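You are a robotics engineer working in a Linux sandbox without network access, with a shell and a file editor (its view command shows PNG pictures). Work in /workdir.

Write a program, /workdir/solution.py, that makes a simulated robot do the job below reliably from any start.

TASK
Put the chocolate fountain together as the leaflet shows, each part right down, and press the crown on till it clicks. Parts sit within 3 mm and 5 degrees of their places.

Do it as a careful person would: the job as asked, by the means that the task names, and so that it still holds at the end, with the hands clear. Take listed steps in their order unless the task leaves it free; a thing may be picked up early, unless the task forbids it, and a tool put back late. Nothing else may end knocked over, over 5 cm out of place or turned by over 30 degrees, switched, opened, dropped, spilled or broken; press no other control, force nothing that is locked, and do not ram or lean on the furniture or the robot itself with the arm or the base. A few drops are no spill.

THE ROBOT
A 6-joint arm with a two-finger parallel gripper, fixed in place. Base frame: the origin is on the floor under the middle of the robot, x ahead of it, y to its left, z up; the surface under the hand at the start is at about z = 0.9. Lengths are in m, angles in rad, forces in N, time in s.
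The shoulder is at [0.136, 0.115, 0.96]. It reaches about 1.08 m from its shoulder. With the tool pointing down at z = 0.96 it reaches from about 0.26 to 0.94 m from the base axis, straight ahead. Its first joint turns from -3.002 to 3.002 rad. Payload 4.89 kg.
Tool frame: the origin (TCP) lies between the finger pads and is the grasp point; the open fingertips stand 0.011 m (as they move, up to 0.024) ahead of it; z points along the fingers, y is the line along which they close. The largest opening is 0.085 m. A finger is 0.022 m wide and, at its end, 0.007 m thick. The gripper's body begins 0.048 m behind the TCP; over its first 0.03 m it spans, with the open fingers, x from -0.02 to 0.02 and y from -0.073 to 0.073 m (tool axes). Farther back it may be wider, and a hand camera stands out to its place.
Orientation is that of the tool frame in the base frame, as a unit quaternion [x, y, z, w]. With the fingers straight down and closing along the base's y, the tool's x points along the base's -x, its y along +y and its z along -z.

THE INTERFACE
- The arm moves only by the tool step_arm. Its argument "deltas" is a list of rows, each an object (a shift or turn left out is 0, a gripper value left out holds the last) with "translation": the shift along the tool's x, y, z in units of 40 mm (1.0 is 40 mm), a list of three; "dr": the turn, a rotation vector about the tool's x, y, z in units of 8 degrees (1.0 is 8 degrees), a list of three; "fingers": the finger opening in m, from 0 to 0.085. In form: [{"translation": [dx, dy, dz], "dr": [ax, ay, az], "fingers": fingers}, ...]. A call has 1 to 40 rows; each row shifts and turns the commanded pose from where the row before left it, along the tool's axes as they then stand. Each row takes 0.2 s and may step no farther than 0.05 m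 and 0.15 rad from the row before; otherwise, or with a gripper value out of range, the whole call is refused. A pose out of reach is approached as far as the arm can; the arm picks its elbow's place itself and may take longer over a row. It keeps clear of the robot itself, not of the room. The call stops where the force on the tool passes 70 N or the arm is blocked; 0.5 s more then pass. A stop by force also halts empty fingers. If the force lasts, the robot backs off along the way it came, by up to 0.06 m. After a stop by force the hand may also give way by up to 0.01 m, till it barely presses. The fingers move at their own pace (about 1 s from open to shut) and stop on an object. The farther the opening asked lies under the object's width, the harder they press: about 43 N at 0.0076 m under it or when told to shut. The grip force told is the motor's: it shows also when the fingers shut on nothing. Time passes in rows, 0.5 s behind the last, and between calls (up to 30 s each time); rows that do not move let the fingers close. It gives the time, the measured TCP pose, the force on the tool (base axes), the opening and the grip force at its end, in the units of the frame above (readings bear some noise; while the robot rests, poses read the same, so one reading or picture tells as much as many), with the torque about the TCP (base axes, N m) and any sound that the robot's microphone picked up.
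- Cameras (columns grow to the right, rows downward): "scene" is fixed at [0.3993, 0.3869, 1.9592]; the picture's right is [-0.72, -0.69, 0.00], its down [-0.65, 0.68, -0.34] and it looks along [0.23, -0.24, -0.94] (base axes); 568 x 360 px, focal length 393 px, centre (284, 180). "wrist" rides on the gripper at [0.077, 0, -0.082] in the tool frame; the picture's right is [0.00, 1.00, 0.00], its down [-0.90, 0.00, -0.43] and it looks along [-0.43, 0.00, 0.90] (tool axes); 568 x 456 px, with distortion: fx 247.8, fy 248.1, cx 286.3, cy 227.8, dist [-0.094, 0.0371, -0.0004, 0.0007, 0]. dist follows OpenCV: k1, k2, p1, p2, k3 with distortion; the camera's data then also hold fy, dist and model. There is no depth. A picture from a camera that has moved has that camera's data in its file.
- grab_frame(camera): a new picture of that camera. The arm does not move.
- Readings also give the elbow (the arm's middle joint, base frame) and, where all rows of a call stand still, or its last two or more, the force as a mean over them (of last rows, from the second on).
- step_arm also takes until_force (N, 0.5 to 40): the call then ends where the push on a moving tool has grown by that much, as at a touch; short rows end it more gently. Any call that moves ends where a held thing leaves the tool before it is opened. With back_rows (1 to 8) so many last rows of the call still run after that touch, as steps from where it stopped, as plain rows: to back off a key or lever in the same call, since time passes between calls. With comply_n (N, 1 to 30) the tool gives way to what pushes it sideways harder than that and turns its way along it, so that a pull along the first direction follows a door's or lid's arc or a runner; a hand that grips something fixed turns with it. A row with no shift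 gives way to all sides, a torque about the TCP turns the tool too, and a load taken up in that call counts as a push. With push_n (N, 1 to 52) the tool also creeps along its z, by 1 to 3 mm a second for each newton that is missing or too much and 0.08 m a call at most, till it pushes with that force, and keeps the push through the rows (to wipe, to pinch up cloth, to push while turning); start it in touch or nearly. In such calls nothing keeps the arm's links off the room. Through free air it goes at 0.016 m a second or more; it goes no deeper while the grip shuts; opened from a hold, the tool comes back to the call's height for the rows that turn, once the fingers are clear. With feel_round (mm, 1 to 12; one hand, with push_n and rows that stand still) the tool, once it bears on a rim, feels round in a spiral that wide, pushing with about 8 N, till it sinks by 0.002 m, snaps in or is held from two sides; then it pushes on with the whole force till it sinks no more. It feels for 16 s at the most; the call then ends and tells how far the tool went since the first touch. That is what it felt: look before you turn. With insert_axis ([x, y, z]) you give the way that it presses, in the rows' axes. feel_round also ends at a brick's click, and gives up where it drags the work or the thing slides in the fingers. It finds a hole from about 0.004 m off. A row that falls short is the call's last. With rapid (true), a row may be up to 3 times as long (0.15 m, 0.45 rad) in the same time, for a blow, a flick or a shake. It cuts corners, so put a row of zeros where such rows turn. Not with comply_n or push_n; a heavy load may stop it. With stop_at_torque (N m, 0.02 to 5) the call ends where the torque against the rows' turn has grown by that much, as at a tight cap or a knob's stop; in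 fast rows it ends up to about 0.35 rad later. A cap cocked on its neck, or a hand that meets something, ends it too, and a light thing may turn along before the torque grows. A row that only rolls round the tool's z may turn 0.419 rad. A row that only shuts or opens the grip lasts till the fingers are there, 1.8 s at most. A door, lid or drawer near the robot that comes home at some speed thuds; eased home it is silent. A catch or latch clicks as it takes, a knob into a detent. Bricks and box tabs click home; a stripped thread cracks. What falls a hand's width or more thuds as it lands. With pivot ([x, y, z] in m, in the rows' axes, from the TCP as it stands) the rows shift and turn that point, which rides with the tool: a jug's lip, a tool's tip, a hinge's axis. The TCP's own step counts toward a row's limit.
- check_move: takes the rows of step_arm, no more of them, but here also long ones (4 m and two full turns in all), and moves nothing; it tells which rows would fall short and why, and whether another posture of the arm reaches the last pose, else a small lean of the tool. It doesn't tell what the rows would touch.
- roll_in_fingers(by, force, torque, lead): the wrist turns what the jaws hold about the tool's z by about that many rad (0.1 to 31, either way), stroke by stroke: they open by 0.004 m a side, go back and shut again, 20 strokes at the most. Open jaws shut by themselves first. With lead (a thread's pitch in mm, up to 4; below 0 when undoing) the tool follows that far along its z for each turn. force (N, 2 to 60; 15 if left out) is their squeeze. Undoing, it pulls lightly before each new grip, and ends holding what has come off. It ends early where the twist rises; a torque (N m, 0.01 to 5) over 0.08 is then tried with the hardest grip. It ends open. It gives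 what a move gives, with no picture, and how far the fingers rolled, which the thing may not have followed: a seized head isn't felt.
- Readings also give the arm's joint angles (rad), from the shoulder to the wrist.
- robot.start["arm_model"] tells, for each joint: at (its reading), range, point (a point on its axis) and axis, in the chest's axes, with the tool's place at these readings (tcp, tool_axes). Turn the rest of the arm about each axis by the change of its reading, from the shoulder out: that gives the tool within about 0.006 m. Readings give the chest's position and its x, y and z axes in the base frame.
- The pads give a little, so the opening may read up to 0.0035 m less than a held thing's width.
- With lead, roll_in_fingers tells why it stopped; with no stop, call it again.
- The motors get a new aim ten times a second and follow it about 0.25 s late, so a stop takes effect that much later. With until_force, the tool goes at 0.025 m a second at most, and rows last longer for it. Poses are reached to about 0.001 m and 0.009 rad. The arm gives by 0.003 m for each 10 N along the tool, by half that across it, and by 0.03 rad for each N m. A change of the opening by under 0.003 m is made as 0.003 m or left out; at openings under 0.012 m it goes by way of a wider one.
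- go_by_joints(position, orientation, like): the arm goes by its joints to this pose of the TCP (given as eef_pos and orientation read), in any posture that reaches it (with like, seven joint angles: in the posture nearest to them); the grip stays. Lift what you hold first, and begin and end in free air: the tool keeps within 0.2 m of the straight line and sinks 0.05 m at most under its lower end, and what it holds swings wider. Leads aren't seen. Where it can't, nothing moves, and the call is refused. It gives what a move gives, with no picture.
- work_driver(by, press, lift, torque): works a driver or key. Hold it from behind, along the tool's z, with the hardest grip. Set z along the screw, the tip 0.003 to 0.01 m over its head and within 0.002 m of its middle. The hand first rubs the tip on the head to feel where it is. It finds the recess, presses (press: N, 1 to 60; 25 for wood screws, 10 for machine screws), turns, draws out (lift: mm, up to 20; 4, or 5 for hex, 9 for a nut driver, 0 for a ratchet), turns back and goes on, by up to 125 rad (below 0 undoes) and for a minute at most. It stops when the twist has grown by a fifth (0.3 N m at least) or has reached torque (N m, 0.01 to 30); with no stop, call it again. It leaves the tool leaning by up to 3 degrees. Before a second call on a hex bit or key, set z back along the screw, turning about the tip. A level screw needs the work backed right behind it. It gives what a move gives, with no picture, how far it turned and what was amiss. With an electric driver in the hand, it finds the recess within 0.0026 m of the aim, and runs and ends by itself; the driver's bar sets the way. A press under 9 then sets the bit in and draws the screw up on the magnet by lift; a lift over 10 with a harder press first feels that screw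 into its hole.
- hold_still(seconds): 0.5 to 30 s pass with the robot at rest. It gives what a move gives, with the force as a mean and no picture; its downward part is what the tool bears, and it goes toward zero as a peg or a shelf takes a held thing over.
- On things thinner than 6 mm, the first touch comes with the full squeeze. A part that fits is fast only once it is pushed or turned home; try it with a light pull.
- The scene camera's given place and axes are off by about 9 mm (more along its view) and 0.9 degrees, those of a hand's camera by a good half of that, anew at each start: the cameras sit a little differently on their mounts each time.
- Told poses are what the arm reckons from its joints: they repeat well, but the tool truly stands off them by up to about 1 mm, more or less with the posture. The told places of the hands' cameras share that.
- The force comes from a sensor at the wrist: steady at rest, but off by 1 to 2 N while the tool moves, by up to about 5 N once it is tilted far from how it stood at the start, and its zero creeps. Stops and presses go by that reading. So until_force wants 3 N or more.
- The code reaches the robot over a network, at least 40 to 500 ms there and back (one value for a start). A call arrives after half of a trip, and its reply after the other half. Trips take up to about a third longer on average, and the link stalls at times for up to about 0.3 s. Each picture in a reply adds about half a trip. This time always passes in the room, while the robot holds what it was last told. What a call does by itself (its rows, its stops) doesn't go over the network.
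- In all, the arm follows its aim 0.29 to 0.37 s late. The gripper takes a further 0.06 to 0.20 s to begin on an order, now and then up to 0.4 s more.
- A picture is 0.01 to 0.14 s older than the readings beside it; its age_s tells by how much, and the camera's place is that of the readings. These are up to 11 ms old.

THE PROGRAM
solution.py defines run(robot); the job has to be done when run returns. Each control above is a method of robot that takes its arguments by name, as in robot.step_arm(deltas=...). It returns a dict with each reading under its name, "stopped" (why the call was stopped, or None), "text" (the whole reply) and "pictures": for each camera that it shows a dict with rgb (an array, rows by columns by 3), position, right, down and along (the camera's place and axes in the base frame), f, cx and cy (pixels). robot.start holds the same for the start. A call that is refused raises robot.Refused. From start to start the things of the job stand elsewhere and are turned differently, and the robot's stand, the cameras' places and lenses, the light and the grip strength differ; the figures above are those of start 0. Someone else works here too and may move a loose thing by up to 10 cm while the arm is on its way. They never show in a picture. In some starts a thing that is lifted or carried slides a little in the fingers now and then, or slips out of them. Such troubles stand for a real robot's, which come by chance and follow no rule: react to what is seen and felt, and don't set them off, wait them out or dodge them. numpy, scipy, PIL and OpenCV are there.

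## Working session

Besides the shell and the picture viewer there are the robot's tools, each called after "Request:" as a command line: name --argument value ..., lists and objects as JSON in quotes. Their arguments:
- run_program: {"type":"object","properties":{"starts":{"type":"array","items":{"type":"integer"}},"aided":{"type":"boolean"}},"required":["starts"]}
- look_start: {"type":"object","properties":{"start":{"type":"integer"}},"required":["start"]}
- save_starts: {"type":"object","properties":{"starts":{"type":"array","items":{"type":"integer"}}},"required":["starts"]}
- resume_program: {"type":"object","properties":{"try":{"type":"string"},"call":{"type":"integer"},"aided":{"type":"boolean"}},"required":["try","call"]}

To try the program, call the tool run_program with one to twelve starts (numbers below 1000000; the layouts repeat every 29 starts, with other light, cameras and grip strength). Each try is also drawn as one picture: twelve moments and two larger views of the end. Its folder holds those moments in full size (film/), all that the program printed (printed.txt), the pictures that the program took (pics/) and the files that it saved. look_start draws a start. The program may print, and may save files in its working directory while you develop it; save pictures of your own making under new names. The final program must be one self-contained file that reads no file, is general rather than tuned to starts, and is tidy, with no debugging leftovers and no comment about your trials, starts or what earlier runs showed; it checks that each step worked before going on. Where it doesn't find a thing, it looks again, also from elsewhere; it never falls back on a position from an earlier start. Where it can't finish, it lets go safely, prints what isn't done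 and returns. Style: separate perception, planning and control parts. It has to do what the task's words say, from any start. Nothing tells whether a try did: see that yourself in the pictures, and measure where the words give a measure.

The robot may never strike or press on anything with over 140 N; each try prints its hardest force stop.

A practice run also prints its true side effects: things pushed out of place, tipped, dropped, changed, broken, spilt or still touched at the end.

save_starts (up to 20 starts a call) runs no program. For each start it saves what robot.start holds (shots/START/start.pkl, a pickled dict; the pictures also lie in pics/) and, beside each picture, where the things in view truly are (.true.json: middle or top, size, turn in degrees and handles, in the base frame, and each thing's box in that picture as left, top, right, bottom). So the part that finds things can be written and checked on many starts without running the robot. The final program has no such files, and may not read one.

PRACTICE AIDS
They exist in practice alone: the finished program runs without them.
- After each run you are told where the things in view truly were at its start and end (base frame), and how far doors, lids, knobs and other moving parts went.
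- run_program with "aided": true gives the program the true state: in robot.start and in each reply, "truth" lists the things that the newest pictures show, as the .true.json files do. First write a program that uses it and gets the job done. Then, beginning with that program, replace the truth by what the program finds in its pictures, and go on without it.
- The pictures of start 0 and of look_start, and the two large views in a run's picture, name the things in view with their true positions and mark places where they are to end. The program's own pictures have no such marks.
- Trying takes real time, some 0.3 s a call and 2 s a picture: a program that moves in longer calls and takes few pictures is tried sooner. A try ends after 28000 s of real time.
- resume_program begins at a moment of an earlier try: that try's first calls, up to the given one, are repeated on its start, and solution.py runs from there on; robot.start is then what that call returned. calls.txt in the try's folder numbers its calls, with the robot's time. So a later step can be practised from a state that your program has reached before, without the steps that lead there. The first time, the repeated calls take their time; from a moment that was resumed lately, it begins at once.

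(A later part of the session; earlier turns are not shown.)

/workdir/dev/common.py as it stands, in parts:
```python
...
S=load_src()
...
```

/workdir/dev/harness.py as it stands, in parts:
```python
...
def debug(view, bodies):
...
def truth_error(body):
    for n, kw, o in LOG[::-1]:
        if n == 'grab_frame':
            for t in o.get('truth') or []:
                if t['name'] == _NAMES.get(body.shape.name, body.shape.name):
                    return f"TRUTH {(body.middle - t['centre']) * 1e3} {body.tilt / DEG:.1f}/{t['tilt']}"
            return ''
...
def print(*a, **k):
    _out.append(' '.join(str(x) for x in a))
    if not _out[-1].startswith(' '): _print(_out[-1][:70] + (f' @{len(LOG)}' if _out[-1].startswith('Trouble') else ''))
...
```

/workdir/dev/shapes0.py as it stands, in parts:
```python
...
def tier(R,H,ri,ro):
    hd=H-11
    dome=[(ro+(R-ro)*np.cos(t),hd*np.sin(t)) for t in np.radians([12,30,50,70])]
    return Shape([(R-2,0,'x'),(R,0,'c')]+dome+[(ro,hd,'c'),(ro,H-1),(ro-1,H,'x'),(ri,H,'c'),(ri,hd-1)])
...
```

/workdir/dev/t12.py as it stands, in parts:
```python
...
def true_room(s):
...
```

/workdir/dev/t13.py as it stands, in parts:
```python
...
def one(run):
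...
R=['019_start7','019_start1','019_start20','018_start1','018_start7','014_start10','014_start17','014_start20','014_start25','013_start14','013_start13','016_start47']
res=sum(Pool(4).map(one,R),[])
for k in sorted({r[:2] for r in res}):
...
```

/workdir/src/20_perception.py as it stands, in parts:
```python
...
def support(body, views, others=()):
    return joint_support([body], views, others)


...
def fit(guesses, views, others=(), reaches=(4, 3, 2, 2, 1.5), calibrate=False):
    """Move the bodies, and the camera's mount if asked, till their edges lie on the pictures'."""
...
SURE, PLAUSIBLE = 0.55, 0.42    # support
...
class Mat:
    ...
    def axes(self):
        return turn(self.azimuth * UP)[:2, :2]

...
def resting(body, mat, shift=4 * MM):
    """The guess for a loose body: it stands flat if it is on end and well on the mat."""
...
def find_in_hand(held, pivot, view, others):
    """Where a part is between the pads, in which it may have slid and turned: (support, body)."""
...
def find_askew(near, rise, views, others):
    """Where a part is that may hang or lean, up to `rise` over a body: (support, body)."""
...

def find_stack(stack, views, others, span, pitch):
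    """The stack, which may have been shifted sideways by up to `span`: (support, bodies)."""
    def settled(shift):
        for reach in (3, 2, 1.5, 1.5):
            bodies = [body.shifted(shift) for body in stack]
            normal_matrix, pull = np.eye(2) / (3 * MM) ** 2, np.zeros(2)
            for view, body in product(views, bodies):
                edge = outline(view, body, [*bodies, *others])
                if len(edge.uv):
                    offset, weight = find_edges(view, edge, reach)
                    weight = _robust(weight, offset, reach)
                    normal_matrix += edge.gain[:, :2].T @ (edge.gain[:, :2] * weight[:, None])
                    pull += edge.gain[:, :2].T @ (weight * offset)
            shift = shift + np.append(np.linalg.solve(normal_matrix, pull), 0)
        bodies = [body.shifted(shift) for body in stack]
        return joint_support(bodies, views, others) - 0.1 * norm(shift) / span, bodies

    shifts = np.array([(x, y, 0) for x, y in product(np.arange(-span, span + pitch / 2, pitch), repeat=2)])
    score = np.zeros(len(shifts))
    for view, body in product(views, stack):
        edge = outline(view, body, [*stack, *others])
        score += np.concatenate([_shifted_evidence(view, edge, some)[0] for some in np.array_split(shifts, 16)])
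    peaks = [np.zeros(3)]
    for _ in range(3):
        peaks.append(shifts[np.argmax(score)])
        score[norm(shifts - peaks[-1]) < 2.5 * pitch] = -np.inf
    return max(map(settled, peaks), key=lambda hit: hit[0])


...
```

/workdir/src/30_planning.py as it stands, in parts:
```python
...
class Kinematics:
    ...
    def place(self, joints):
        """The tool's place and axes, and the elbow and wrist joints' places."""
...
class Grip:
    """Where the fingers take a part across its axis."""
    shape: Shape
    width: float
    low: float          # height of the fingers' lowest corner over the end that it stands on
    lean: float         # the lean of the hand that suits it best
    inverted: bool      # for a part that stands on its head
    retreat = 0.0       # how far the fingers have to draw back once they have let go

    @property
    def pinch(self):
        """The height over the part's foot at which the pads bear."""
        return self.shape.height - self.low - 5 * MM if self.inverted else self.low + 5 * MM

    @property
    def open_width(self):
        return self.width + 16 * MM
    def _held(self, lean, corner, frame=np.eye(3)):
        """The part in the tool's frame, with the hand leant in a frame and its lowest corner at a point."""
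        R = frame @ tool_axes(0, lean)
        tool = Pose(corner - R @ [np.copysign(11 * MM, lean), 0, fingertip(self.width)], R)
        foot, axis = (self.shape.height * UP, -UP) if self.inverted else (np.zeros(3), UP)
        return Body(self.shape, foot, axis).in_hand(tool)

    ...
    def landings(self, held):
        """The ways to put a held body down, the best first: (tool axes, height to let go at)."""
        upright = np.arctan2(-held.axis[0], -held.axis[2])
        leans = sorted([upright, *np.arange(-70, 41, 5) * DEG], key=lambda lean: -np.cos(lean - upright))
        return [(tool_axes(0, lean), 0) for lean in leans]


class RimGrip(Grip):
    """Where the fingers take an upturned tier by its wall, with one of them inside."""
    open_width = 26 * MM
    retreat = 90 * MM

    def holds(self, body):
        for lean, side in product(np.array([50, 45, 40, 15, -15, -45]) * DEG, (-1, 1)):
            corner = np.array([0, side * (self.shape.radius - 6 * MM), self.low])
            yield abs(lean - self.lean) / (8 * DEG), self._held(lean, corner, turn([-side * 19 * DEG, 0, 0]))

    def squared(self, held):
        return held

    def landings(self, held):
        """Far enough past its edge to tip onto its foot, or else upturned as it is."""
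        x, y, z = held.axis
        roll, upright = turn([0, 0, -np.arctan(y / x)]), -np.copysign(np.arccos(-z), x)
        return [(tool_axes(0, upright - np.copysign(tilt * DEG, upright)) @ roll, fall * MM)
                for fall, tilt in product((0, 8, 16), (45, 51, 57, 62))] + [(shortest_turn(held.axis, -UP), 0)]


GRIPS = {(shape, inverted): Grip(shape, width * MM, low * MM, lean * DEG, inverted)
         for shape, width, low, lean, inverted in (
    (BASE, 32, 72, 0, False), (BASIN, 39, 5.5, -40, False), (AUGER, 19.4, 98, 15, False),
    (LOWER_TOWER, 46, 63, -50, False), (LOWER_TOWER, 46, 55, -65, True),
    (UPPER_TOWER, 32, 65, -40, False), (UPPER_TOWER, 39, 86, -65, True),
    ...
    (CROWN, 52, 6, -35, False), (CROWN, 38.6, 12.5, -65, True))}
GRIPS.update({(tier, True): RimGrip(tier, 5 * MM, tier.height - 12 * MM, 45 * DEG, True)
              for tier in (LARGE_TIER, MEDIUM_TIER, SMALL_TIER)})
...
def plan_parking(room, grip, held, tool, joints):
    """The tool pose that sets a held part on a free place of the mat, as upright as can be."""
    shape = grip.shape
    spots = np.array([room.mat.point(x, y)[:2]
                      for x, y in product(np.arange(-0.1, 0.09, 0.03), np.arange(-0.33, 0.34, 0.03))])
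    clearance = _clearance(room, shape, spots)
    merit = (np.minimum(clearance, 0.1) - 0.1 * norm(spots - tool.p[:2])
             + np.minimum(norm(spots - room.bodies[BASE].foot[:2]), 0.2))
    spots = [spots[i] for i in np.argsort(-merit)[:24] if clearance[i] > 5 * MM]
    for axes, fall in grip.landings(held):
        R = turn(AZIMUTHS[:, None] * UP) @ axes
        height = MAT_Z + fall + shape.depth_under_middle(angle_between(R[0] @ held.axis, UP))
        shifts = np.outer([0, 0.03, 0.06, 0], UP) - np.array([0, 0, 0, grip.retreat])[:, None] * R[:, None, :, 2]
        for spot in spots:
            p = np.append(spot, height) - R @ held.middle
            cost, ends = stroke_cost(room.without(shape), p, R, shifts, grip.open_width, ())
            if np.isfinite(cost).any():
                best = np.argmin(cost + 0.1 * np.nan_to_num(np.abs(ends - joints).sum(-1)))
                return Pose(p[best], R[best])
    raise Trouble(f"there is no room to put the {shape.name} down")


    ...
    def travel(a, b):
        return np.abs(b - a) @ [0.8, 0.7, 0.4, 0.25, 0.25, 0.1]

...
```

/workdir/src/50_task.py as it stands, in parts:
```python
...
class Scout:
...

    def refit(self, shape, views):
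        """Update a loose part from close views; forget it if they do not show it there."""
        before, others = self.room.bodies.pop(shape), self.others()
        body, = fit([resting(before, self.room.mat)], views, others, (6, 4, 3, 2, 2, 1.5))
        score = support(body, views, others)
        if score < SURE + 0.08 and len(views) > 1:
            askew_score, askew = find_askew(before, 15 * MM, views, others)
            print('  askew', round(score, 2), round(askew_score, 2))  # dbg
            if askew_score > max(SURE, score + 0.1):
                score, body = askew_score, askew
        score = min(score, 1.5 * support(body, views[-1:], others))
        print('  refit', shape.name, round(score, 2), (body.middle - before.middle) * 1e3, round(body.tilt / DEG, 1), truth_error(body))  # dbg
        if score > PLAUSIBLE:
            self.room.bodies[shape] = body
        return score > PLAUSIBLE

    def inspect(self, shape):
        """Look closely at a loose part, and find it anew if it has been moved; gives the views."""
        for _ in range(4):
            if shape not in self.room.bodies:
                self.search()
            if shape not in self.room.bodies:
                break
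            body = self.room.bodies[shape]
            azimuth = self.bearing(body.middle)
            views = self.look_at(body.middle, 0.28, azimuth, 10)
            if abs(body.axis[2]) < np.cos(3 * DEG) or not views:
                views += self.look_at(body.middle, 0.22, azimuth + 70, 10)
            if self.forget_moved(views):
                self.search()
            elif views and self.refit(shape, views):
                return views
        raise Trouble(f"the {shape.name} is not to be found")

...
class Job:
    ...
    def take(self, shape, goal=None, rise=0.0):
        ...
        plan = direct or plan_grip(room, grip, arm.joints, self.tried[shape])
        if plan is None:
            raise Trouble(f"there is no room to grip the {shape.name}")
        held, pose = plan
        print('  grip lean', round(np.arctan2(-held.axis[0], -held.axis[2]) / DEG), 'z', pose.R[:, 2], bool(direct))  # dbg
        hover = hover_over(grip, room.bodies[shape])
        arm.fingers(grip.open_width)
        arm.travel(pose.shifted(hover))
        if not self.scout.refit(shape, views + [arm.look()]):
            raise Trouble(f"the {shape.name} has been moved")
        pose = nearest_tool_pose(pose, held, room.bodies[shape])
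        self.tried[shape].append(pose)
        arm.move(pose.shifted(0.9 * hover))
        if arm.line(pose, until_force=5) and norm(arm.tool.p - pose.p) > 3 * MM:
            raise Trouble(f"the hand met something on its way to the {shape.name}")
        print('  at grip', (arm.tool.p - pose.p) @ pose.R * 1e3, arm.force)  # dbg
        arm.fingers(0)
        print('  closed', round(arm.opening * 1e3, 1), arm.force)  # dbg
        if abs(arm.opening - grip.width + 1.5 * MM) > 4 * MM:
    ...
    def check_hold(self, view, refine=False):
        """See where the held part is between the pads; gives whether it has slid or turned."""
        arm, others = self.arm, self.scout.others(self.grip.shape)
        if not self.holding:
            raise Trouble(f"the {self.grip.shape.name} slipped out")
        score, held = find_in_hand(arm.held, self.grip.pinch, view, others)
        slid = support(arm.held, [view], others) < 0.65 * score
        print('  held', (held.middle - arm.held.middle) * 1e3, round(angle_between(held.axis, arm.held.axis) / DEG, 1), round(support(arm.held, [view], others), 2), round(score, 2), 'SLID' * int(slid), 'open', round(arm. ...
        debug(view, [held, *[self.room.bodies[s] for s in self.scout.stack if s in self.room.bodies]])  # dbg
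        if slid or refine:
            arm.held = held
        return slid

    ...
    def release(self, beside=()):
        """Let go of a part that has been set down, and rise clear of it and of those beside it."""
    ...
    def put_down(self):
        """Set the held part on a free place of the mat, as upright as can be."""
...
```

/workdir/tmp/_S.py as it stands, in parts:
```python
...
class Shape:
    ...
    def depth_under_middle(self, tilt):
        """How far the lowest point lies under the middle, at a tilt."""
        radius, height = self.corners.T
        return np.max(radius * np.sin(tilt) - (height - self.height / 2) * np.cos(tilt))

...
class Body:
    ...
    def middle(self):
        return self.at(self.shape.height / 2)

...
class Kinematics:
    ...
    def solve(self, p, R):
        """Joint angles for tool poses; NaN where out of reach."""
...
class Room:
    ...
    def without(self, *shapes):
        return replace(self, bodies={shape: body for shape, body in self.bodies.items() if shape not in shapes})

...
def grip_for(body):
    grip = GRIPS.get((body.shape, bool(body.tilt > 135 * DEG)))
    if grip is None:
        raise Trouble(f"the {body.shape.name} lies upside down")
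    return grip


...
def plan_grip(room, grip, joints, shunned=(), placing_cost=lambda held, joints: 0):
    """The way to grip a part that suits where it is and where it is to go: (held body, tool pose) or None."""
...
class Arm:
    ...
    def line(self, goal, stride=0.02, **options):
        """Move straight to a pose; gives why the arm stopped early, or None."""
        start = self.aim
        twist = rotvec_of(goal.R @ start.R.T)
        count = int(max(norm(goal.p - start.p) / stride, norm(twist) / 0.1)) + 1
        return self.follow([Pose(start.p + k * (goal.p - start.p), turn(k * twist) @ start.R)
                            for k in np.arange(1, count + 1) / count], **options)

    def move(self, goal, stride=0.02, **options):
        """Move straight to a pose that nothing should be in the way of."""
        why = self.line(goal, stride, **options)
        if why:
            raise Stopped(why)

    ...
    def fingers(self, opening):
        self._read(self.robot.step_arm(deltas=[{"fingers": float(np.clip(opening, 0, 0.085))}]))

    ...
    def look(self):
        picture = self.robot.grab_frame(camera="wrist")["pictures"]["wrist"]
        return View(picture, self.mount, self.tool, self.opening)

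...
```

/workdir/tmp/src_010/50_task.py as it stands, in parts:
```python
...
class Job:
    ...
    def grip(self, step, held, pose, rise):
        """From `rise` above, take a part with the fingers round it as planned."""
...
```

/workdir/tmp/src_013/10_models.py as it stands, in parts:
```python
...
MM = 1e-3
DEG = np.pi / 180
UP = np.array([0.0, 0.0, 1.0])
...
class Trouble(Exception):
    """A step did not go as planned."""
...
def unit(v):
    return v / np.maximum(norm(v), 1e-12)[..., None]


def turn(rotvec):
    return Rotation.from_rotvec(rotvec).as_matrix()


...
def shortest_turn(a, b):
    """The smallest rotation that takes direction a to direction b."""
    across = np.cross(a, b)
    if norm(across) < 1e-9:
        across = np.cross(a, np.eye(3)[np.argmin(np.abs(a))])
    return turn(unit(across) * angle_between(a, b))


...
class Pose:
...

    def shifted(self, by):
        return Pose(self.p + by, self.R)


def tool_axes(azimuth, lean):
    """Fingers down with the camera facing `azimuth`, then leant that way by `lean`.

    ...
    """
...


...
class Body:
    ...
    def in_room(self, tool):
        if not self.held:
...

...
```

```bash
cd /workdir; sed -n 280,560p src/50_task.py; cat dev/harness.py dev/x_flip.py build.sh
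```

```text
        arm = self.arm
        lag = across(arm.held.in_room(arm.aim).foot - arm.held.in_room(arm.tool).foot, goal.axis)
        lag *= min(1.0, 1.5 * MM / max(norm(lag), 1e-9))
        why = arm.line(nearest_tool_pose(arm.aim, arm.held, goal).shifted(height * goal.axis + lag), **options)
        print('  lower', round(height * 1e3), 'lag', lag[:2] * 1e3, 'err', (arm.held.in_room(arm.tool).foot - goal.at(height)) * 1e3, arm.force)  # dbg
        return why

    def height_over(self, goal):
        return (self.arm.held.in_room(self.arm.tool).foot - goal.foot) @ goal.axis

    def release(self, beside=()):
        """Let go of a part that has been set down, and rise clear of it and of those beside it."""
        arm, room, grip = self.arm, self.room, self.grip
        body = room.bodies[grip.shape] = arm.held.in_room(arm.tool)
        arm.fingers(grip.open_width)
        arm.held = None
        taller = max(room.bodies[shape].top[2] for shape in (grip.shape, *beside)) - body.top[2]
        hover = hover_over(grip, body)
        arm.move(arm.aim.shifted(hover + taller * unit(hover)))
        arm.fingers(0.085)

    def put_down(self):
        """Set the held part on a free place of the mat, as upright as can be."""
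        arm = self.arm
        if isinstance(self.grip, RimGrip):
            return self.tip_over()
        self.check_hold(arm.look())
        pose = plan_parking(self.room, self.grip, arm.held, arm.aim, arm.joints)
        print('  park', pose.p, 'tilt', round(arm.held.in_room(pose).tilt / DEG))  # dbg
        arm.travel(pose.shifted(55 * MM * UP))
        self.check_hold(arm.look())
        arm.line(pose.shifted(-10 * MM * UP), until_force=4)
        return self.release()

    def tip_over(self):
        """Turn a tier that is held by its rim past its edge, and let it tip onto its foot."""
        arm, grip = self.arm, self.grip
        pose = plan_parking(self.room, grip, arm.held, arm.aim, arm.joints)
        print('  tip', pose.p, 'tilt', round(arm.held.in_room(pose).tilt / DEG), 'z', pose.R[:, 2], 'open', arm.opening * 1e3)  # dbg
        arm.travel(pose.shifted(40 * MM * UP))
        debug(arm.look(), [arm.held])  # dbg
        arm.line(pose, until_force=4)
        arm.fingers(grip.open_width)
        arm.held, self.room.unsure = None, True
        arm.move(arm.aim.shifted(-grip.retreat * pose.R[:, 2]), stride=0.008)
        debug(arm.look(), [])  # dbg
        arm.move(arm.aim.shifted(60 * MM * UP))
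        arm.fingers(0.085)

    # -------------------------------------------------------------------- the steps

    def level_base(self):
        """Set the base further onto the mat if it rocks on the mat's edge."""
        arm, room = self.arm, self.room
        base = room.bodies[BASE]
        goal = plan_footing(room) if base.tilt > 2 * DEG else None
        if goal is None:
            return
        self.take(BASE, goal, 10 * MM)
        print('  level', base.middle, room.mat.inset(base.middle), goal.middle, room.mat.inset(goal.middle))  # dbg
        try:
            arm.move(arm.aim.shifted(16 * MM * UP), stride=0.004)
            self.lower(goal, 10 * MM, stride=0.008)
        finally:
            arm.line(arm.aim.shifted(-20 * MM * UP), until_force=6)
            self.release()
        self.scout.refit_base()

    def make_room(self):
        """Put aside the parts that the stack would hem in, and what is in their way."""
        stack = self.scout.stack
        for _ in SHAPES:
            shape = plan_clearing(self.room, stack, self.arm.joints)
            if shape is None:
                break
            print('aside:', shape.name)  # dbg
            if shape in stack:
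                stack.remove(shape)
            self.take(shape)
            self.lift()
            self.put_down()

    def sight_stack(self, step, view):
        """Measure the stack in the view that shows the held part; gives whether it could be done."""
        seen = self.scout.follow_stack([view], PLAUSIBLE if step.shape is BASIN else SURE)
        if seen:
            self.scout.refit_seated([step.onto], [view], 0.3 * MM)
        return seen

    def take_aim(self, step):
        """Hold the part well over its seat and in line with it; gives whether the stack was seen."""
        arm, room, scout = self.arm, self.room, self.scout
        for _ in range(4):
            goal = seat_of(room, step)
            rise = sighting_height(room, step, goal, scout.stack)
            cost, pose = plan_placing(room, self.grip, arm.held, goal, rise, arm.joints)
            print('  place cost', round(cost, 2), 'z', pose.R[:, 2])  # dbg
            if not np.isfinite(cost):
                break
            arm.travel(pose.shifted(rise * goal.axis))
            view = arm.look()
            self.check_hold(view, refine=step.shape is not AUGER)
            seen = self.sight_stack(step, view)
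            goal, part = seat_of(room, step), arm.held.in_room(arm.tool)
            if norm(part.foot - goal.at(rise)) < 5 * MM and angle_between(part.axis, goal.axis) < 3 * DEG:
                return seen
        raise Trouble(f"the {step.shape.name} cannot be set on as it is held")

    def is_down(self, step, goal):
        """Whether the held part has come to bear on its seat; it may have slid on the way."""
        near = 6 * MM if step.shape is CROWN else 3 * MM
        if abs(self.height_over(goal)) > near:
            self.check_hold(self.arm.look())
        print('  height', round(self.height_over(goal) * 1e3, 1), 'tilt', round(angle_between(self.arm.held.in_room(self.arm.tool).axis, goal.axis) / DEG, 1))  # dbg
        return abs(self.height_over(goal)) < near

    def thread(self, step, ahead, aside):
        """Lower the held part onto its seat, aiming off by a nudge; gives whether it got there."""
        arm, room = self.arm, self.room
        seen = self.take_aim(step)
        goal = seat_of(room, step)
        self.lower(goal, self.height_over(goal) - 2 * MM)
        met = self.lower(goal, step.sleeve + 6 * MM, until_force=4)
        view = arm.look()
        slid = self.check_hold(view)
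        if not (step.shape is not BASIN and self.sight_stack(step, view) or seen):
            raise Trouble("the base is not where it was")
        if met or slid:
            return False
        side = arm.tool.R[:, 1]
        goal = seat_of(room, step).shifted(ahead * np.cross(side, goal.axis) + aside * side)
        self.lower(goal, step.sleeve + 4 * MM, until_force=4)
        self.lower(goal, step.sleeve + 2 * MM, until_force=4)
        self.lower(goal, -8 * MM, until_force=6)
        if self.is_down(step, goal):
            return True
        arm.line(arm.aim.shifted(-max(self.height_over(goal) + 8 * MM, 0) * goal.axis), until_force=6)
        return self.is_down(step, goal)

    def fit_part(self, step):
        """Fetch a part, set it on its seat and see that it sits there."""
        arm, room, scout = self.arm, self.room, self.scout
        goal = seat_of(room, step)
        for _ in range(3):
            direct = self.take(step.shape, goal, sighting_height(room, step, goal, scout.stack))
            self.lift()
            if direct:
                break
            self.put_down()
        else:
            raise Trouble(f"the {step.shape.name} cannot be stood upright")
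        self.check_hold(arm.look())
        for nudge in NUDGES:
            if self.thread(step, *nudge):
                break
            print('again:', step.shape.name)  # dbg
            self.lift()
        else:
            raise Trouble(f"the {step.shape.name} does not go down")
        self.release(scout.stack)
        if not scout.check_seated(step, scout.measure_stack()):
            raise Trouble(f"the {step.shape.name} does not sit on its seat")

    def press_crown(self):
        """Press on the crown's rim with the fingertips, ever harder, till it clicks."""
        arm, crown = self.arm, self.room.bodies[CROWN]
        if not arm.clicks:
            pose = plan_press(self.room, crown, arm.joints)
            arm.fingers(PRESS_OPENING)
            arm.travel(pose.shifted(25 * MM * crown.axis))
            unloaded = arm.rest()
            arm.line(pose.shifted(-8 * MM * crown.axis), until_force=4)
            print('  touch', (arm.tool.p - pose.p) * 1e3, arm.force, pose.R[:, 2])  # dbg
            while (not arm.clicks and (arm.force - unloaded) @ crown.axis < 55
                   and (pose.p - arm.tool.p) @ crown.axis < 10 * MM):
                arm.move(arm.aim.shifted(-8 * pose.R @ GIVE @ pose.R.T @ crown.axis))
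                print('  press', (arm.tool.p - pose.p) * 1e3, arm.force - unloaded, arm.opening)  # dbg
            arm.back_off(pose.p + 30 * MM * crown.axis - arm.aim.p)
            arm.fingers(0.085)
        self.scout.stack.remove(CROWN)
        if not self.scout.check_seated(LEAFLET[-1], self.scout.measure_stack()):
            arm.clicks = 0
            raise Trouble("the crown does not sit on its seat")
        if not arm.clicks:
            raise Trouble("the crown has not clicked")
        self.clicked = True

    # -------------------------------------------------------------------- the whole

    @property
    def step(self):
        return LEAFLET[min(len(self.scout.stack), len(LEAFLET)) - 1]

    def free_hand(self):
        """Put down what the hand still holds, or else open it and rise."""
        arm = self.arm
        arm.rest(1.0)
        if self.holding:
            self.lift()
            self.put_down()
        else:
            if arm.held is not None:
                arm.held, self.room.unsure = None, True
            elif self.grip and arm.opening < self.grip.open_width - 5 * MM:
                arm.fingers(self.grip.open_width)
            arm.line(arm.aim.shifted(60 * MM * UP), stride=0.01)
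            arm.fingers(0.085)

    def recover(self):
        """Free the hand and see how things stand."""
        scout, bodies = self.scout, self.room.bodies
        self.free_hand()
        if BASE not in bodies:
            scout.locate_base()
        step, views = self.step, scout.measure_stack()
        if step.shape not in bodies:
            scout.check_seated(step, views, SURE)
        scout.search()
        if step.shape not in bodies:
            scout.check_seated(step, scout.measure_stack())

    def assemble(self):
        self.scout.survey()
        troubles, shaken = 0, False
        while not self.clicked:
            try:
                if shaken:
                    self.recover()
                shaken = False
                print(' ' + self.step.shape.name)  # dbg
                if CROWN in self.scout.stack:
                    self.press_crown()
                    continue
                if self.scout.stack == [BASE]:
                    self.level_base()
                self.make_room()
                self.arm.clicks = 0
                self.fit_part(self.step)
            except Trouble as trouble:
                print(f"Trouble: {trouble}.")
                troubles, shaken = troubles + 1, True
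                if troubles > MOST_TROUBLES:
                    raise

    def let_go(self):
        """Free the hand; what cannot be put aside is set down right where it is."""
        try:
            self.free_hand()
        finally:
            if self.arm.held is not None:
                self.arm.line(self.arm.aim.shifted((COUNTER_Z - self.arm.aim.p[2]) * UP), until_force=4)
                self.release()

    def withdraw(self):
        self.arm.travel(self.home)

    def report(self):
        left = [f"set on the {step.shape.name}" for step in LEAFLET if step.shape not in self.scout.stack]
        if self.clicked:
            print("The fountain is put together and its crown has clicked.")
        else:
            print("Not done: " + ", ".join([*left, "press the crown on"]) + ".")


def run(robot):
    job = Job(robot)

    def attempt(stage):
        try:
            stage()
        except (Trouble, robot.Refused) as trouble:
            print(f"Giving up: {trouble}.")

    attempt(job.assemble)
    if not job.clicked:
        attempt(job.let_go)
    attempt(job.withdraw)
    job.report()


# ---- development harness
import pickle as _pk, time as _time, resource as _res
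_real_run = run
LOG = []
_N = [0]
def debug(view, bodies):
    im = np.uint8(np.clip(view.image, 0, 255))[:, :, ::-1].copy()
    im = cv2.resize(im, None, fx=2, fy=2, interpolation=cv2.INTER_CUBIC)
    for b in bodies:
        e = outline(view, b, bodies, 4)
        if not len(e.uv): continue
        off, w = find_edges(view, e, 2)
        for p, o, k in zip(e.uv, off, w):
            cv2.circle(im, tuple(np.int32(((p + .5) * 2 - .5) * 16).tolist()), 16, (0, 255, 0) if k > 0 and abs(o) < .7 else (0, 0, 255), -1, cv2.LINE_AA, 4)
    cv2.imwrite(f'dbg_{_N[0]:02d}.jpg', im[::-1, ::-1], [cv2.IMWRITE_JPEG_QUALITY, 80])
    _out[-1] += f' #{_N[0]} @{len(LOG)}'
    _N[0] += 1
_NAMES={'base':'fountain base','basin':'fountain basin','crown':'fountain crown'}
def truth_error(body):
    for n, kw, o in LOG[::-1]:
        if n == 'grab_frame':
            for t in o.get('truth') or []:
                if t['name'] == _NAMES.get(body.shape.name, body.shape.name):
                    return f"TRUTH {(body.middle - t['centre']) * 1e3} {body.tilt / DEG:.1f}/{t['tilt']}"
            return ''
class _Spy:
    def __init__(s, r):
        s._r = r; s.start = r.start; s.Refused = r.Refused; s.n = 0
    def __getattr__(s, name):
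        f = getattr(s._r, name)
        def g(**kw):
            o = f(**kw); s.n += 1
            d = dict(o)
            d['pictures'] = {c: {k: v for k, v in p.items() if k != 'rgb'} for c, p in o.get('pictures', {}).items()}
            LOG.append((name, kw, d))
            if o.get('stopped') and 'as much as was asked' not in o['stopped']: print(f'{" " * ("left the tool" in o["stopped"])}[call {s.n} stopped: {o["stopped"][:70]}]')
            for l in o.get('text', '').splitlines():
                if l.startswith('heard'): print(f'{" " * ("snap" in l)}[call {s.n} {l}]')
            return o
        return g
_print = print
_out = []
def print(*a, **k):
    _out.append(' '.join(str(x) for x in a))
    if not _out[-1].startswith(' '): _print(_out[-1][:70] + (f' @{len(LOG)}' if _out[-1].startswith('Trouble') else ''))
def run(robot):
    np.set_printoptions(precision=2, suppress=True, linewidth=200)
    t = _time.process_time()
    try:
        _real_run(_Spy(robot))
    finally:
        _out.append(f'cpu {round(_time.process_time() - t)} rss {_res.getrusage(_res.RUSAGE_SELF).ru_maxrss // 1024}')
        open('dbg.txt', 'w').write('\n'.join(_out) + '\n')
        _pk.dump(({k: v for k, v in robot.start.items() if k != 'pictures'}, LOG), open('log.pkl', 'wb'))
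# practice only: upset some parts on purpose, then let the program put them right
_UPSET = [SMALL_TIER, MEDIUM_TIER, LARGE_TIER]
def _upset_pose(room, held, joints, tilts=(145,)):
    shape = held.shape
    spots = np.array([room.mat.point(x, y)[:2] for x, y in product(np.arange(-0.1, 0.06, 0.03), np.arange(-0.27, 0.28, 0.03))])
    spots = spots[np.argsort(-_clearance(room, shape, spots))[:4]]
    for tilt, h in sorted(product(tilts, range(40, 280, 10)), key=lambda a: a[1] - 4 * a[0]):
        for spot in spots:
            for az in AZIMUTHS[::2]:
                axis = np.sin(tilt * DEG) * heading(az) + np.cos(tilt * DEG) * UP
                p, R = tool_poses(held, Body(shape, np.append(spot, MAT_Z + h * MM) - axis * shape.height / 2, axis))
                c, _ = stroke_cost(room, p, R, [np.zeros(3), 0.03 * UP], 0.085, ())
                if np.isfinite(c).any(): return Pose(p[np.argmin(c)], R[np.argmin(c)])
def _upset(job, shape, k):
    arm, room = job.arm, job.room
    g = GRIPS[shape, False]; GRIPS[shape, False] = replace(g, lean=-75 * DEG)
    try: job.take(shape); job.lift()
    finally: GRIPS[shape, False] = g
    pose = _upset_pose(room, arm.held, arm.joints, [(115, 130, 145, 105)[k]])
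    print(' upset', shape.name, round(arm.held.in_room(pose).tilt / DEG), pose.p)
    arm.travel(pose.shifted(0.03 * UP)); arm.move(pose); arm.fingers(0.085); arm.held = None; room.unsure = True
    arm.rest(1); arm.line(arm.aim.shifted(0.03 * UP))
def _real_run(robot):
    job = Job(robot); job.scout.survey()
    for shape in _UPSET:
        shaken, upsets, turned = False, 0, False
        for k in range(7):
            try:
                if shaken: job.free_hand()
                shaken = False
                job.scout.search()
                b = job.room.bodies.get(shape)
                if b is None: print('lost'); return
                if b.tilt < 15 * DEG:
                    if turned: print(shape.name, 'righted', truth_error(b))
                    if turned or upsets > 3: break
                    upsets += 1; _upset(job, shape, upsets - 1); continue
                print(shape.name, 'tilt', round(b.tilt / DEG), truth_error(b))
                job.take(shape); job.lift(); job.put_down(); turned = True
            except Trouble as t:
                print(f'Trouble: {t}'); shaken = True
        if job.arm.held is not None: return
    job.withdraw()
#!/bin/bash
cd /workdir
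if [ "$1" = final ]; then cat src/*.py | grep -v '# dbg$' > solution.py; else cat src/*.py dev/harness.py $1 > solution.py; fi
python3 -m py_compile solution.py && rm -rf __pycache__
```

```bash
cd /workdir/dev; cat logs.py; python3 - <<'EOF'
s=open('t13.py').read()
s=s.replace("res=sum(Pool(4).map(one,R),[])","import gc\nres=[]\nfor r in R[:8]:\n    res+=one(r); gc.collect()")
open('t13.py','w').write(s)
EOF
time timeout 500 python3 t13.py
```

```text
from common import *
from scipy.spatial.transform import Rotation
NAMES={'fountain base':S.BASE,'fountain basin':S.BASIN,'auger':S.AUGER,'lower tower':S.LOWER_TOWER,'upper tower':S.UPPER_TOWER,'large tier':S.LARGE_TIER,'medium tier':S.MEDIUM_TIER,'small tier':S.SMALL_TIER,'fountain crown':S.CROWN}
def load(run,calls=None):
    start,log=pickle.load(open(f'/workdir/runs/{run}/log.pkl','rb'))
    mount=S.Mount();views=[];scene=[];last=start
    files=iter([f for f in sorted(glob.glob(f'/workdir/runs/{run}/pics/*.png')) if not os.path.basename(f).startswith('000')])
    for i,(n,kw,o) in enumerate(log):
        if n=='grab_frame':
            pic=o['pictures'][kw['camera']]
            if 'rgb' not in pic: pic['rgb']=cv2.imread(next(files))[:,:,::-1]
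            if calls is not None and i+1 not in calls: continue
            if kw['camera']=='wrist':
                v=S.View(o['pictures']['wrist'],mount,S.Pose(np.array(last['eef_pos']),Rotation.from_quat(last['orientation']).as_matrix()),last['opening']);v.call=i+1;v.truth=o.get('truth');views.append(v)
            else: scene.append(S.View(o['pictures']['scene'],S.Mount()))
        elif 'eef_pos' in o: last=o
    return start,log,views,scene
('crown', -1) 1 true [0.8 0.8 0.8] false [0.39 0.39 0.39] diff [0.41 0.41 0.41]
('crown', 1) 3 true [0.67 0.69 0.76] false [0.36 0.48 0.51] diff [0.25 0.29 0.43]
('large tier', -1) 3 true [0.76 0.76 0.76] false [0.5  0.53 0.54] diff [0.22 0.24 0.29]
('large tier', 1) 7 true [0.67 0.68 0.71] false [0.35 0.38 0.39] diff [0.32 0.32 0.38]
('lower tower', 1) 37 true [0.65 0.66 0.69] false [0.56 0.61 0.68] diff [0.06 0.09 0.13]
('medium tier', -1) 6 true [0.76 0.76 0.77] false [0.5  0.52 0.53] diff [0.24 0.24 0.27]
('medium tier', 1) 7 true [0.66 0.68 0.71] false [0.36 0.41 0.41] diff [0.3  0.33 0.39]
('small tier', -1) 11 true [0.77 0.77 0.78] false [0.56 0.59 0.6 ] diff [0.18 0.2  0.24]
('small tier', 1) 13 true [0.65 0.67 0.69] false [0.35 0.4  0.41] diff [0.3  0.31 0.35]
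('upper tower', 1) 18 true [0.57 0.64 0.67] false [0.25 0.3  0.3 ] diff [0.33 0.34 0.46]
real	1m6.828s
user	1m1.580s
sys	0m3.110s
```

```bash
cd /workdir; ls runs | tail -12; for r in 019_start7 019_start1 019_start20; do echo == $r; grep -E "tier|tip|grip lean|closed|Trouble|lost" runs/$r/dbg.txt | grep -v -E "detect|seen|refit" | cut -c1-150; done
```

```text
014_start28
015_start18
016_start18
016_start47
017_start1
017_start22
017_start7
018_start1
018_start7
019_start1
019_start20
019_start7
== 019_start7
  grip lean -55 z [ 0.82  0.   -0.57] False
  closed 38.4 [-0.36  1.11  0.35]
 upset small tier 115 [0.63 0.49 0.96]
Trouble: there is no clear way for the arm
  grip lean -55 z [ 0.82  0.   -0.57] False
  closed 38.4 [-0.63  0.47  0.82]
 upset small tier 130 [0.63 0.48 1.02]
Trouble: there is no clear way for the arm
  grip lean -55 z [ 0.82  0.   -0.57] False
  closed 38.4 [-1.17 -0.45  0.68]
 upset small tier 145 [0.63 0.48 1.09]
Trouble: there is no clear way for the arm
  grip lean -55 z [ 0.82  0.   -0.57] False
  closed 38.4 [-0.61 -0.09  0.26]
 upset small tier 105 [0.63 0.5  0.95]
Trouble: there is no clear way for the arm
  grip lean -70 z [-0.66  0.66 -0.34] False
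  closed 43.9 [-2.82 -1.85  0.87]
 upset medium tier 115 [0.67 0.13 0.95]
 search ['medium tier']
medium tier tilt 177 TRUTH [ 1.22  2.05 -0.71] 177.4/180
  grip lean -135 z [ 0.74 -0.05 -0.67] False
  closed 4.1 [-1.04  1.01  0.2 ]
  tip [0.71 0.17 0.97] tilt 62 z [-0.47  0.81 -0.34] open 4.1000000000000005 #8 @131 #9 @135
 search ['medium tier']
medium tier righted TRUTH [-0.22  0.84 -2.51] 4.6/7
  grip lean -55 z [ 0.58 -0.58 -0.57] False
  closed 51.1 [ 0.44 -0.13  0.4 ]
 upset large tier 115 [0.62 0.19 0.95]
Trouble: there is no clear way for the arm
  grip lean -55 z [ 0.58 -0.58 -0.57] False
  closed 51.1 [-0.13  0.1   1.07]
 upset large tier 130 [0.75 0.19 0.99]
 search ['large tier']
large tier tilt 178 TRUTH [-0.62  2.19 -1.07] 178.5/180
  grip lean -135 z [-0.05  0.74 -0.67] False
  closed 4.1 [-2.14 -1.09  0.85]
  tip [0.76 0.36 0.99] tilt 62 z [ 0.24  0.91 -0.34] open 4.1000000000000005 #12 @203 #13 @207
 search ['large tier']
large tier tilt 180 TRUTH [ 2.86 -0.56 -3.5 ] 179.8/180
  grip lean -165 z [ 0.33 -0.24 -0.91] False
  closed 1.9 [0.34 0.09 0.55]
  tip [0.76 0.42 0.96] tilt 180 z [ 0.32  0.25 -0.91] open 1.9 #14 @233 #15 @237
 search ['large tier']
large tier tilt 180 TRUTH [ 1.42  0.66 -2.97] 179.5/180
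  grip lean -140 z [-0.33  0.61 -0.72] False
  closed 3.1 [-1.33 -1.12  1.13]
  tip [0.8  0.09 0.96] tilt 180 z [ 0.69 -0.03 -0.73] open 3.1 #16 @263 #17 @267
 search ['large tier']
large tier tilt 180 TRUTH [ 1.62 -0.63 -2.91] 179.5/180
  grip lean -140 z [ 0.69 -0.02 -0.72] False
  closed 2.4 [-0.89 -0.21  0.87]
  tip [0.8  0.09 0.96] tilt 180 z [ 0.69 -0.02 -0.73] open 2.4 #18 @293 #19 @297
 search ['large tier']
large tier tilt 179 TRUTH [ 0.99 -0.1  -3.04] 179.3/180
  grip lean -140 z [ 0.69 -0.02 -0.72] False
  closed 1.9 [-0.87 -0.78  1.25]
  tip [0.8  0.09 0.96] tilt 180 z [ 0.69 -0.02 -0.72] open 1.9 #20 @323 #21 @327
== 019_start1
  grip lean -70 z [-0.84 -0.36 -0.4 ] False
  closed 38.1 [1.74 2.45 1.68]
 upset small tier 115 [0.64 0.32 0.95]
 search ['small tier']
  grip lean -60 z [ 0.22  0.84 -0.5 ] False
  closed 0.0 [ 0.68  1.49 -3.51]
Trouble: the fingers missed the small tier
  grip lean -55 z [-0.71  0.41 -0.57] False
Trouble: the small tier has been moved
 search ['small tier']
small tier tilt 177 TRUTH [-0.38 -0.3   2.8 ] 177.4/180
  grip lean -135 z [ 0.73  0.14 -0.67] False
  closed 4.4 [ 2.16 -0.34 -1.83]
  tip [0.64 0.31 0.96] tilt 62 z [ 0.24  0.91 -0.34] open 4.4 #0 @91 #1 @95
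 search ['small tier']
small tier tilt 176 TRUTH [1.25 0.41 0.02] 176.4/180
  grip lean -135 z [ 0.05  0.74 -0.67] False
  closed 3.5 [ 0.37  1.81 -2.76]
  tip [0.64 0.31 0.96] tilt 62 z [ 0.24  0.91 -0.34] open 3.5 #2 @122 #3 @126
 search ['small tier']
small tier tilt 177 TRUTH [ 0.44 -0.62  2.54] 177.1/180
  grip lean -135 z [ 0.67  0.33 -0.67] False
  closed 4.4 [ 1.76 -0.25 -2.58]
  tip [0.64 0.31 0.96] tilt 62 z [ 0.24  0.91 -0.34] open 4.4 #4 @151 #5 @155
 search ['small tier']
small tier righted TRUTH [-0.3  -1.26  0.84] 6.0/0
  grip lean -60 z [-0.75  0.43 -0.5 ] False
  closed 44.0 [ 0.96  3.9  -1.12]
 upset medium tier 115 [ 0.59 -0.1   0.94]
 search ['medium tier']
medium tier tilt 179 TRUTH [-0.99  1.1  -1.97] 178.9/180
  grip lean -135 z [ 0.49  0.56 -0.67] False
  closed 4.4 [ 1.52  0.3  -2.3 ]
  tip [ 0.55 -0.12  0.97] tilt 57 z [ 0.68  0.68 -0.26] open 4.4 #6 @208 #7 @212
 search ['medium tier']
medium tier tilt 178 TRUTH [-1.66 -0.82 -2.42] 178.1/180
  grip lean -135 z [ 0.34 -0.66 -0.67] False
  closed 4.8 [ 2.07 -1.06  1.76]
  tip [ 0.59 -0.21  0.97] tilt 62 z [ 0.91  0.24 -0.34] open 4.8 #8 @240 #9 @244
 search ['medium tier']
medium tier righted TRUTH [ 0.27 -0.11 -1.37] 7.1/6
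  grip lean -50 z [ 0.38  0.66 -0.64] False
  closed 52.8 [ 1.47  0.57 -2.77]
 upset large tier 115 [ 0.71 -0.07  0.97]
 search ['large tier']
large tier tilt 179 TRUTH [-0.87  0.33 -1.19] 179.5/180
  grip lean -135 z [ 0.33  0.67 -0.67] False
  closed 4.0 [ 1.44  1.   -3.15]
  tip [ 0.7  -0.13  0.98] tilt 62 z [ 0.81  0.47 -0.35] open 4.0 #10 @297 #11 @301
 search ['large tier']
large tier righted TRUTH [ 0.36 -0.94 -0.51] 0.9/0
== 019_start20
  grip lean -55 z [-0.82 -0.   -0.57] False
  closed 37.7 [-0.21 -0.86  1.34]
 upset small tier 115 [0.61 0.13 0.95]
 search ['small tier']
small tier tilt 176 TRUTH [0.65 0.79 1.54] 176.3/180
  grip lean -135 z [ 0.05  0.74 -0.67] False
  closed 4.4 [ 2.21 -0.68 -0.81]
  tip [0.61 0.08 0.96] tilt 62 z [ 0.66  0.66 -0.34] open 4.1000000000000005 #0 @56 #1 @60
 search ['small tier']
small tier righted TRUTH [ 1.45 -0.11 -1.29] 2.4/0
  grip lean -60 z [-0.84  0.22 -0.5 ] False
  closed 44.9 [ 0.21 -0.6   1.26]
 upset medium tier 115 [0.64 0.4  0.94]
 search ['medium tier']
medium tier tilt 178 TRUTH [-0.76  0.88  0.51] 177.8/180
  grip lean -135 z [ 0.73  0.14 -0.67] False
  closed 3.7 [ 2.38  0.55 -1.1 ]
  tip [0.67 0.54 0.97] tilt 57 z [-0.48  0.84 -0.26] open 3.7 #2 @112 #3 @116
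 search ['medium tier']
medium tier righted TRUTH [-2.06 -0.21 -7.66] 6.4/157
  grip lean -50 z [ 0.2   0.74 -0.64] False
  closed 51.3 [ 2.82 -0.09 -1.12]
Trouble: stopped in row 5: the held thing left the tool; the commanded pose is now the measured one
 search ['large tier']
  grip lean -50 z [ 0.2   0.74 -0.64] False
  closed 51.3 [ 2.25 -0.17 -0.79]
 upset large tier 130 [0.64 0.31 1.01]
 search ['large tier']
large tier tilt 177 TRUTH [ 1.81 -0.62 -2.4 ] 176.7/180
  grip lean -135 z [ 0.67  0.33 -0.67] False
  closed 3.1 [ 2.97  0.39 -1.38]
  tip [ 0.59 -0.18  0.99] tilt 62 z [ 0.91  0.24 -0.35] open 3.1 #4 @197 #5 @201
 search ['large tier']
large tier righted TRUTH [-0.06 -2.05 -3.18] 5.0/6
```

```bash
cd /workdir; cp -r src tmp/src_019; python3 - <<'EOF'
import re
p='src/30_planning.py'; s=open(p).read()
s=s.replace('''    inverted: bool      # for a part that stands on its head
    retreat = 0.0       # how far the fingers have to draw back once they have let go
''','''    inverted: bool      # for a part that stands on its head
''')
s=s.replace('''        return [(tool_axes(0, lean), 0) for lean in leans]

''','''        return [(tool_axes(0, lean), 0) for lean in leans]

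    def retreat(self, axes):
        """How the open fingers draw back, before they rise, from bodies put down with these axes."""
        return 0 * axes

''')
old=s[s.index('class RimGrip'):s.index('GRIPS = {')]
new='''class RimGrip(Grip):
    """Where the fingers take an upturned tier by its wall, with one of them inside."""
    open_width = 26 * MM

    def holds(self, body):
        """A hand that leans far can turn the tier over; any other can only bring it to a better place."""
        for (lean, misfit), side in product(((60, 0), (55, 0.5), (50, 2), (15, 20), (-15, 20), (-45, 20)), (-1, 1)):
            corner = np.array([np.sin(lean * DEG) * 7 * MM, side * (self.shape.radius - 6 * MM), self.low])
            yield misfit, self._held(lean * DEG, corner, turn([-side * 19 * DEG, 0, 0]))

    def squared(self, held):
        return held

    def landings(self, held):
        """Far enough past its edge to tip onto its foot, or else upturned as it is."""
        x, y, z = held.axis
        roll, upright = turn([0, 0, -np.arctan(y / x)]), -np.copysign(np.arccos(-z), x)
        return [(tool_axes(0, upright - np.copysign(tilt * DEG, upright)) @ roll, fall * MM)
                for tilt, fall in product((40, 46, 52, 58), (0, 10))] + [(shortest_turn(held.axis, -UP), 0)]

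    def retreat(self, axes):
        return -(self.shape.radius + 35 * MM) * unit(axes * [1, 1, 0]) * (axes[..., 2:] > 0)


'''
s=s.replace(old,new)
s=s.replace("RimGrip(tier, 5 * MM, tier.height - 12 * MM, 45 * DEG, True)","RimGrip(tier, 5 * MM, tier.height - 12 * MM, 60 * DEG, True)")
s=s.replace("        shifts = np.outer([0, 0.03, 0.06, 0], UP) - np.array([0, 0, 0, grip.retreat])[:, None] * R[:, None, :, 2]\n",
"        shifts = np.outer([0, 0.03, 0.06, 0, 0], UP) + np.c_[[0, 0, 0, 0.5, 1]] * grip.retreat(R @ held.axis)[:, None]\n")
open(p,'w').write(s)

p='src/50_task.py'; s=open(p).read()
old=s[s.index('    def put_down(self):'):s.index('    # -------------------------------------------------------------------- the steps')]
new='''    def put_down(self):
        """Set the held part on a free place of the mat, as upright as can be."""
        arm = self.arm
        self.check_hold(arm.look())
        pose = plan_parking(self.room, self.grip, arm.held, arm.aim, arm.joints)
        print('  park', pose.p, 'tilt', round(arm.held.in_room(pose).tilt / DEG), 'z', pose.R[:, 2])  # dbg
        arm.travel(pose.shifted(55 * MM * UP))
        self.check_hold(arm.look())
        retreat = self.grip.retreat(arm.held.in_room(pose).axis)
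        if retreat.any():
            self.tip_over(pose, retreat)
        else:
            arm.line(pose.shifted(-10 * MM * UP), until_force=4)
            self.release()

    def tip_over(self, pose, retreat):
        """Stand the held tier on its edge, and draw the fingers out from under it."""
        arm = self.arm
        arm.line(pose, until_force=4)
        arm.fingers(self.grip.open_width)
        arm.held, self.room.unsure = None, True
        debug(arm.look(), [])  # dbg
        arm.move(arm.aim.shifted(retreat))
        debug(arm.look(), [])  # dbg
        arm.move(arm.aim.shifted(60 * MM * UP))
        arm.fingers(0.085)

'''
s=s.replace(old,new)
s=s.replace('''        score, held = find_in_hand(arm.held, self.grip.pinch, view, others)
''','''        if isinstance(self.grip, RimGrip):
            return False
        score, held = find_in_hand(arm.held, self.grip.pinch, view, others)
''')
old=s[s.index('    def refit(self, shape, views):'):s.index('    def inspect(self, shape):')]
new='''    def refit(self, shape, views):
        """Update a loose part from close views; forget it if they do not show it there."""
        before, others = self.room.bodies.pop(shape), self.others()
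        score, body = find_near(before, views, self.room.mat, others)
        if np.pi in shape.rests:
            flipped_score, flipped = find_near(before.flipped, views, self.room.mat, others)
            print('  flipped', round(score, 2), round(flipped_score, 2))  # dbg
            if flipped_score > max(SURE, score + 0.05):
                score, body = flipped_score, flipped
        score = min(score, 1.5 * support(body, views[-1:], others))
        print('  refit', shape.name, round(score, 2), (body.middle - before.middle) * 1e3, round(body.tilt / DEG, 1), truth_error(body))  # dbg
        if score > PLAUSIBLE:
            self.room.bodies[shape] = body
        return score > PLAUSIBLE

'''
s=s.replace(old,new)
s=s.replace('''        if not self.scout.refit(shape, views + [arm.look()]):
            raise Trouble(f"the {shape.name} has been moved")
''','''        if not self.scout.refit(shape, views + [arm.look()]) or room.bodies[shape].axis @ pose.R @ held.axis < 0.5:
            raise Trouble(f"the {shape.name} has been moved")
''')
open(p,'w').write(s)

p='src/20_perception.py'; s=open(p).read()
s=s.replace('''def find_stack(stack,''','''def find_near(near, views, mat, others):
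    """Where exactly a loose part is that rests about like a body: (support, body)."""
    body, = fit([resting(near, mat)], views, others, (6, 4, 3, 2, 2, 1.5))
    score = support(body, views, others)
    if score < SURE + 0.08 and len(views) > 1:
        askew = find_askew(near, 15 * MM, views, others)
        if askew[0] > max(SURE, score + 0.1):
            return askew
    return score, body


def find_stack(stack,''')
open(p,'w').write(s)

p='src/10_models.py'; s=open(p).read()
s=s.replace('''    def shifted(self, by):
        return replace(self, foot=self.foot + by)
''','''    @property
    def flipped(self):
        return replace(self, foot=self.top, axis=-self.axis)

    def shifted(self, by):
        return replace(self, foot=self.foot + by)
''')
open(p,'w').write(s)
EOF
./build.sh dev/x_flip.py; sed -i 's/for k in range(7)/for k in range(8)/' dev/x_flip.py; cat dev/t12.py | head -30
```

```text
from logs import *
import time
def true_room(s):
    st=pickle.load(open(f'/workdir/shots/{s}/start.pkl','rb'))
    t=json.load(open(sorted(glob.glob(f'/workdir/shots/{s}/pics/*scene.true.json'))[0]))
    t=t if isinstance(t,list) else t.get('things',t)
    room=S.Room(S.Kinematics(st)); room.unsure=False
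    room.mat=S.find_mat([S.View(st['pictures']['scene'],S.Mount())])
    for o in t:
        if o['name'] in NAMES and o['tilt']<45:
            sh=NAMES[o['name']]; room.bodies[sh]=S.Body(sh,np.array(o['centre'])-S.UP*sh.height/2,S.UP)
    return st,room
if __name__=='__main__':
  for s in range(29):
    st,room=true_room(s)
    j=room.kinematics.solve(np.array(st['eef_pos']),Rotation.from_quat(st['orientation']).as_matrix())
    out=[]
    for step in S.LEAFLET:
        goal=S.Body(step.shape,room.bodies[step.onto].at(step.seat),S.UP)
        if step.shape in room.bodies:
            g=S.grip_for(room.bodies[step.shape])
            plan=S.plan_grip(room,g,j,[],lambda h,j:0)
            if plan is None: out.append('  NONE   ')
            else:
                held,pose=plan
                c,_=S.stroke_cost(room,pose.p[None],pose.R[None],np.linspace(0,1,4)[:,None]*S.hover_over(g,room.bodies[step.shape]),g.open_width,(g.shape,))
                out.append(f'{c[0]:4.1f}/{np.arctan2(-held.axis[0], -held.axis[2])/S.DEG:4.0f}')
        else: out.append('    -    ')
        room.bodies[step.shape]=goal
    print(f'{s:2d}',' '.join(out))
```

```bash
cd /workdir/dev; cat common.py; cat > t14.py <<'EOF'
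from t12 import *
for s in (1,7,20,10,3,4):
    st,room0=true_room(s)
    j=room0.kinematics.solve(np.array(st['eef_pos']),Rotation.from_quat(st['orientation']).as_matrix())
    out=[]
    for sh in (S.SMALL_TIER,S.MEDIUM_TIER,S.LARGE_TIER):
        room=room0.without()
        if sh not in room.bodies: continue
        room.bodies[sh]=room.bodies[sh].flipped
        g=S.grip_for(room.bodies[sh]); t=time.time()
        plan=S.plan_grip(room,g,j)
        if plan is None: out.append('NONE'); continue
        held,pose=plan
        del room.bodies[sh]
        p=S.plan_parking(room,g,held,pose,j)
        b=held.in_room(p)
        out.append(f'lean {np.arccos(held.axis[2])/S.DEG:3.0f} tilt {b.tilt/S.DEG:3.0f} fall {(b.middle[2]-sh.depth_under_middle(b.tilt)-S.MAT_Z)*1e3:3.0f} handlean {np.arccos(-p.R[2,2])/S.DEG:3.0f} {time.time()-t:.1f}s')
    print(s,' | '.join(out))
EOF
python3 t14.py
```

```text
import sys,glob,pickle,json,types,os
import numpy as np,cv2
np.set_printoptions(precision=2,suppress=True,linewidth=160)
def load_src():
    m=types.ModuleType('S');sys.modules['S']=m
    src=''.join(open(f).read() for f in sorted(glob.glob('/workdir/src/*.py')))
    open('/workdir/tmp/_S.py','w').write(src)
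    exec(compile(src,'/workdir/tmp/_S.py','exec'),m.__dict__);return m
S=load_src()
def overlay(view,bodies,scale=2,crop=None,mask=True):
    im=np.uint8(np.clip(view.image,0,255))[:,:,::-1].copy()
    if mask:
        e=cv2.morphologyEx(np.uint8(view.free),cv2.MORPH_GRADIENT,np.ones((2,2),np.uint8))>0; im[e]=(255,0,255)
    im=cv2.resize(im,None,fx=scale,fy=scale,interpolation=cv2.INTER_CUBIC)
    for b in bodies:
        e=S.outline(view,b,bodies)
        if not len(e.uv): continue
        off,w=S.find_edges(view,e,2)
        for p,o,k in zip(e.uv,off,w):
            cv2.circle(im,tuple(np.int32(((p+.5)*scale-.5)*16).tolist()),14,(0,255,0) if k>0 and abs(o)<.7 else (0,0,255),-1,cv2.LINE_AA,4)
    if crop: im=im[int(crop[1]*scale):int(crop[3]*scale),int(crop[0]*scale):int(crop[2]*scale)]
    return im[::-1,::-1].copy()
def tile(ims,out,cols=3):
    ims=list(ims)
    while len(ims)%cols: ims.append(ims[0]*0)
    cv2.imwrite(out,np.vstack([np.hstack(ims[i:i+cols]) for i in range(0,len(ims),cols)]))
1 lean  57 tilt  58 fall   0 handlean  65 0.4s | lean  57 tilt  46 fall   0 handlean  77 0.2s | lean  53 tilt  58 fall   0 handlean  69 0.4s
7 lean  57 tilt  58 fall  10 handlean  65 0.3s | lean  57 tilt  58 fall   0 handlean  65 0.5s | lean  57 tilt  58 fall   0 handlean  65 0.2s
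20 lean  57 tilt  46 fall   0 handlean  77 0.2s | lean  57 tilt  46 fall   0 handlean  77 0.2s | lean  53 tilt  58 fall   0 handlean  69 0.3s
10 lean  57 tilt  58 fall   0 handlean  65 0.3s | lean  57 tilt  52 fall   0 handlean  71 0.1s | lean  57 tilt  52 fall  10 handlean  71 0.4s
3 lean  57 tilt  52 fall   0 handlean  71 0.4s | lean  57 tilt  52 fall  10 handlean  71 0.4s | lean  57 tilt  52 fall   0 handlean  71 0.2s
4 lean  57 tilt  58 fall   0 handlean  65 0.6s | lean  57 tilt  58 fall   0 handlean  65 0.4s | lean  53 tilt  58 fall   0 handlean  69 0.3s
```

```bash
cd /workdir; python3 - <<'EOF'
p='dev/x_flip.py'; s=open(p).read()
s=s.replace("arm.travel(pose.shifted(0.03 * UP)); arm.move(pose)","arm.travel(pose.shifted(0.08 * UP)); arm.move(pose)")
s=s.replace("[np.zeros(3), 0.03 * UP]","[np.zeros(3), 0.04 * UP, 0.08 * UP]")
open(p,'w').write(s)
EOF
./build.sh dev/x_flip.py
```

```text
(no output)
```

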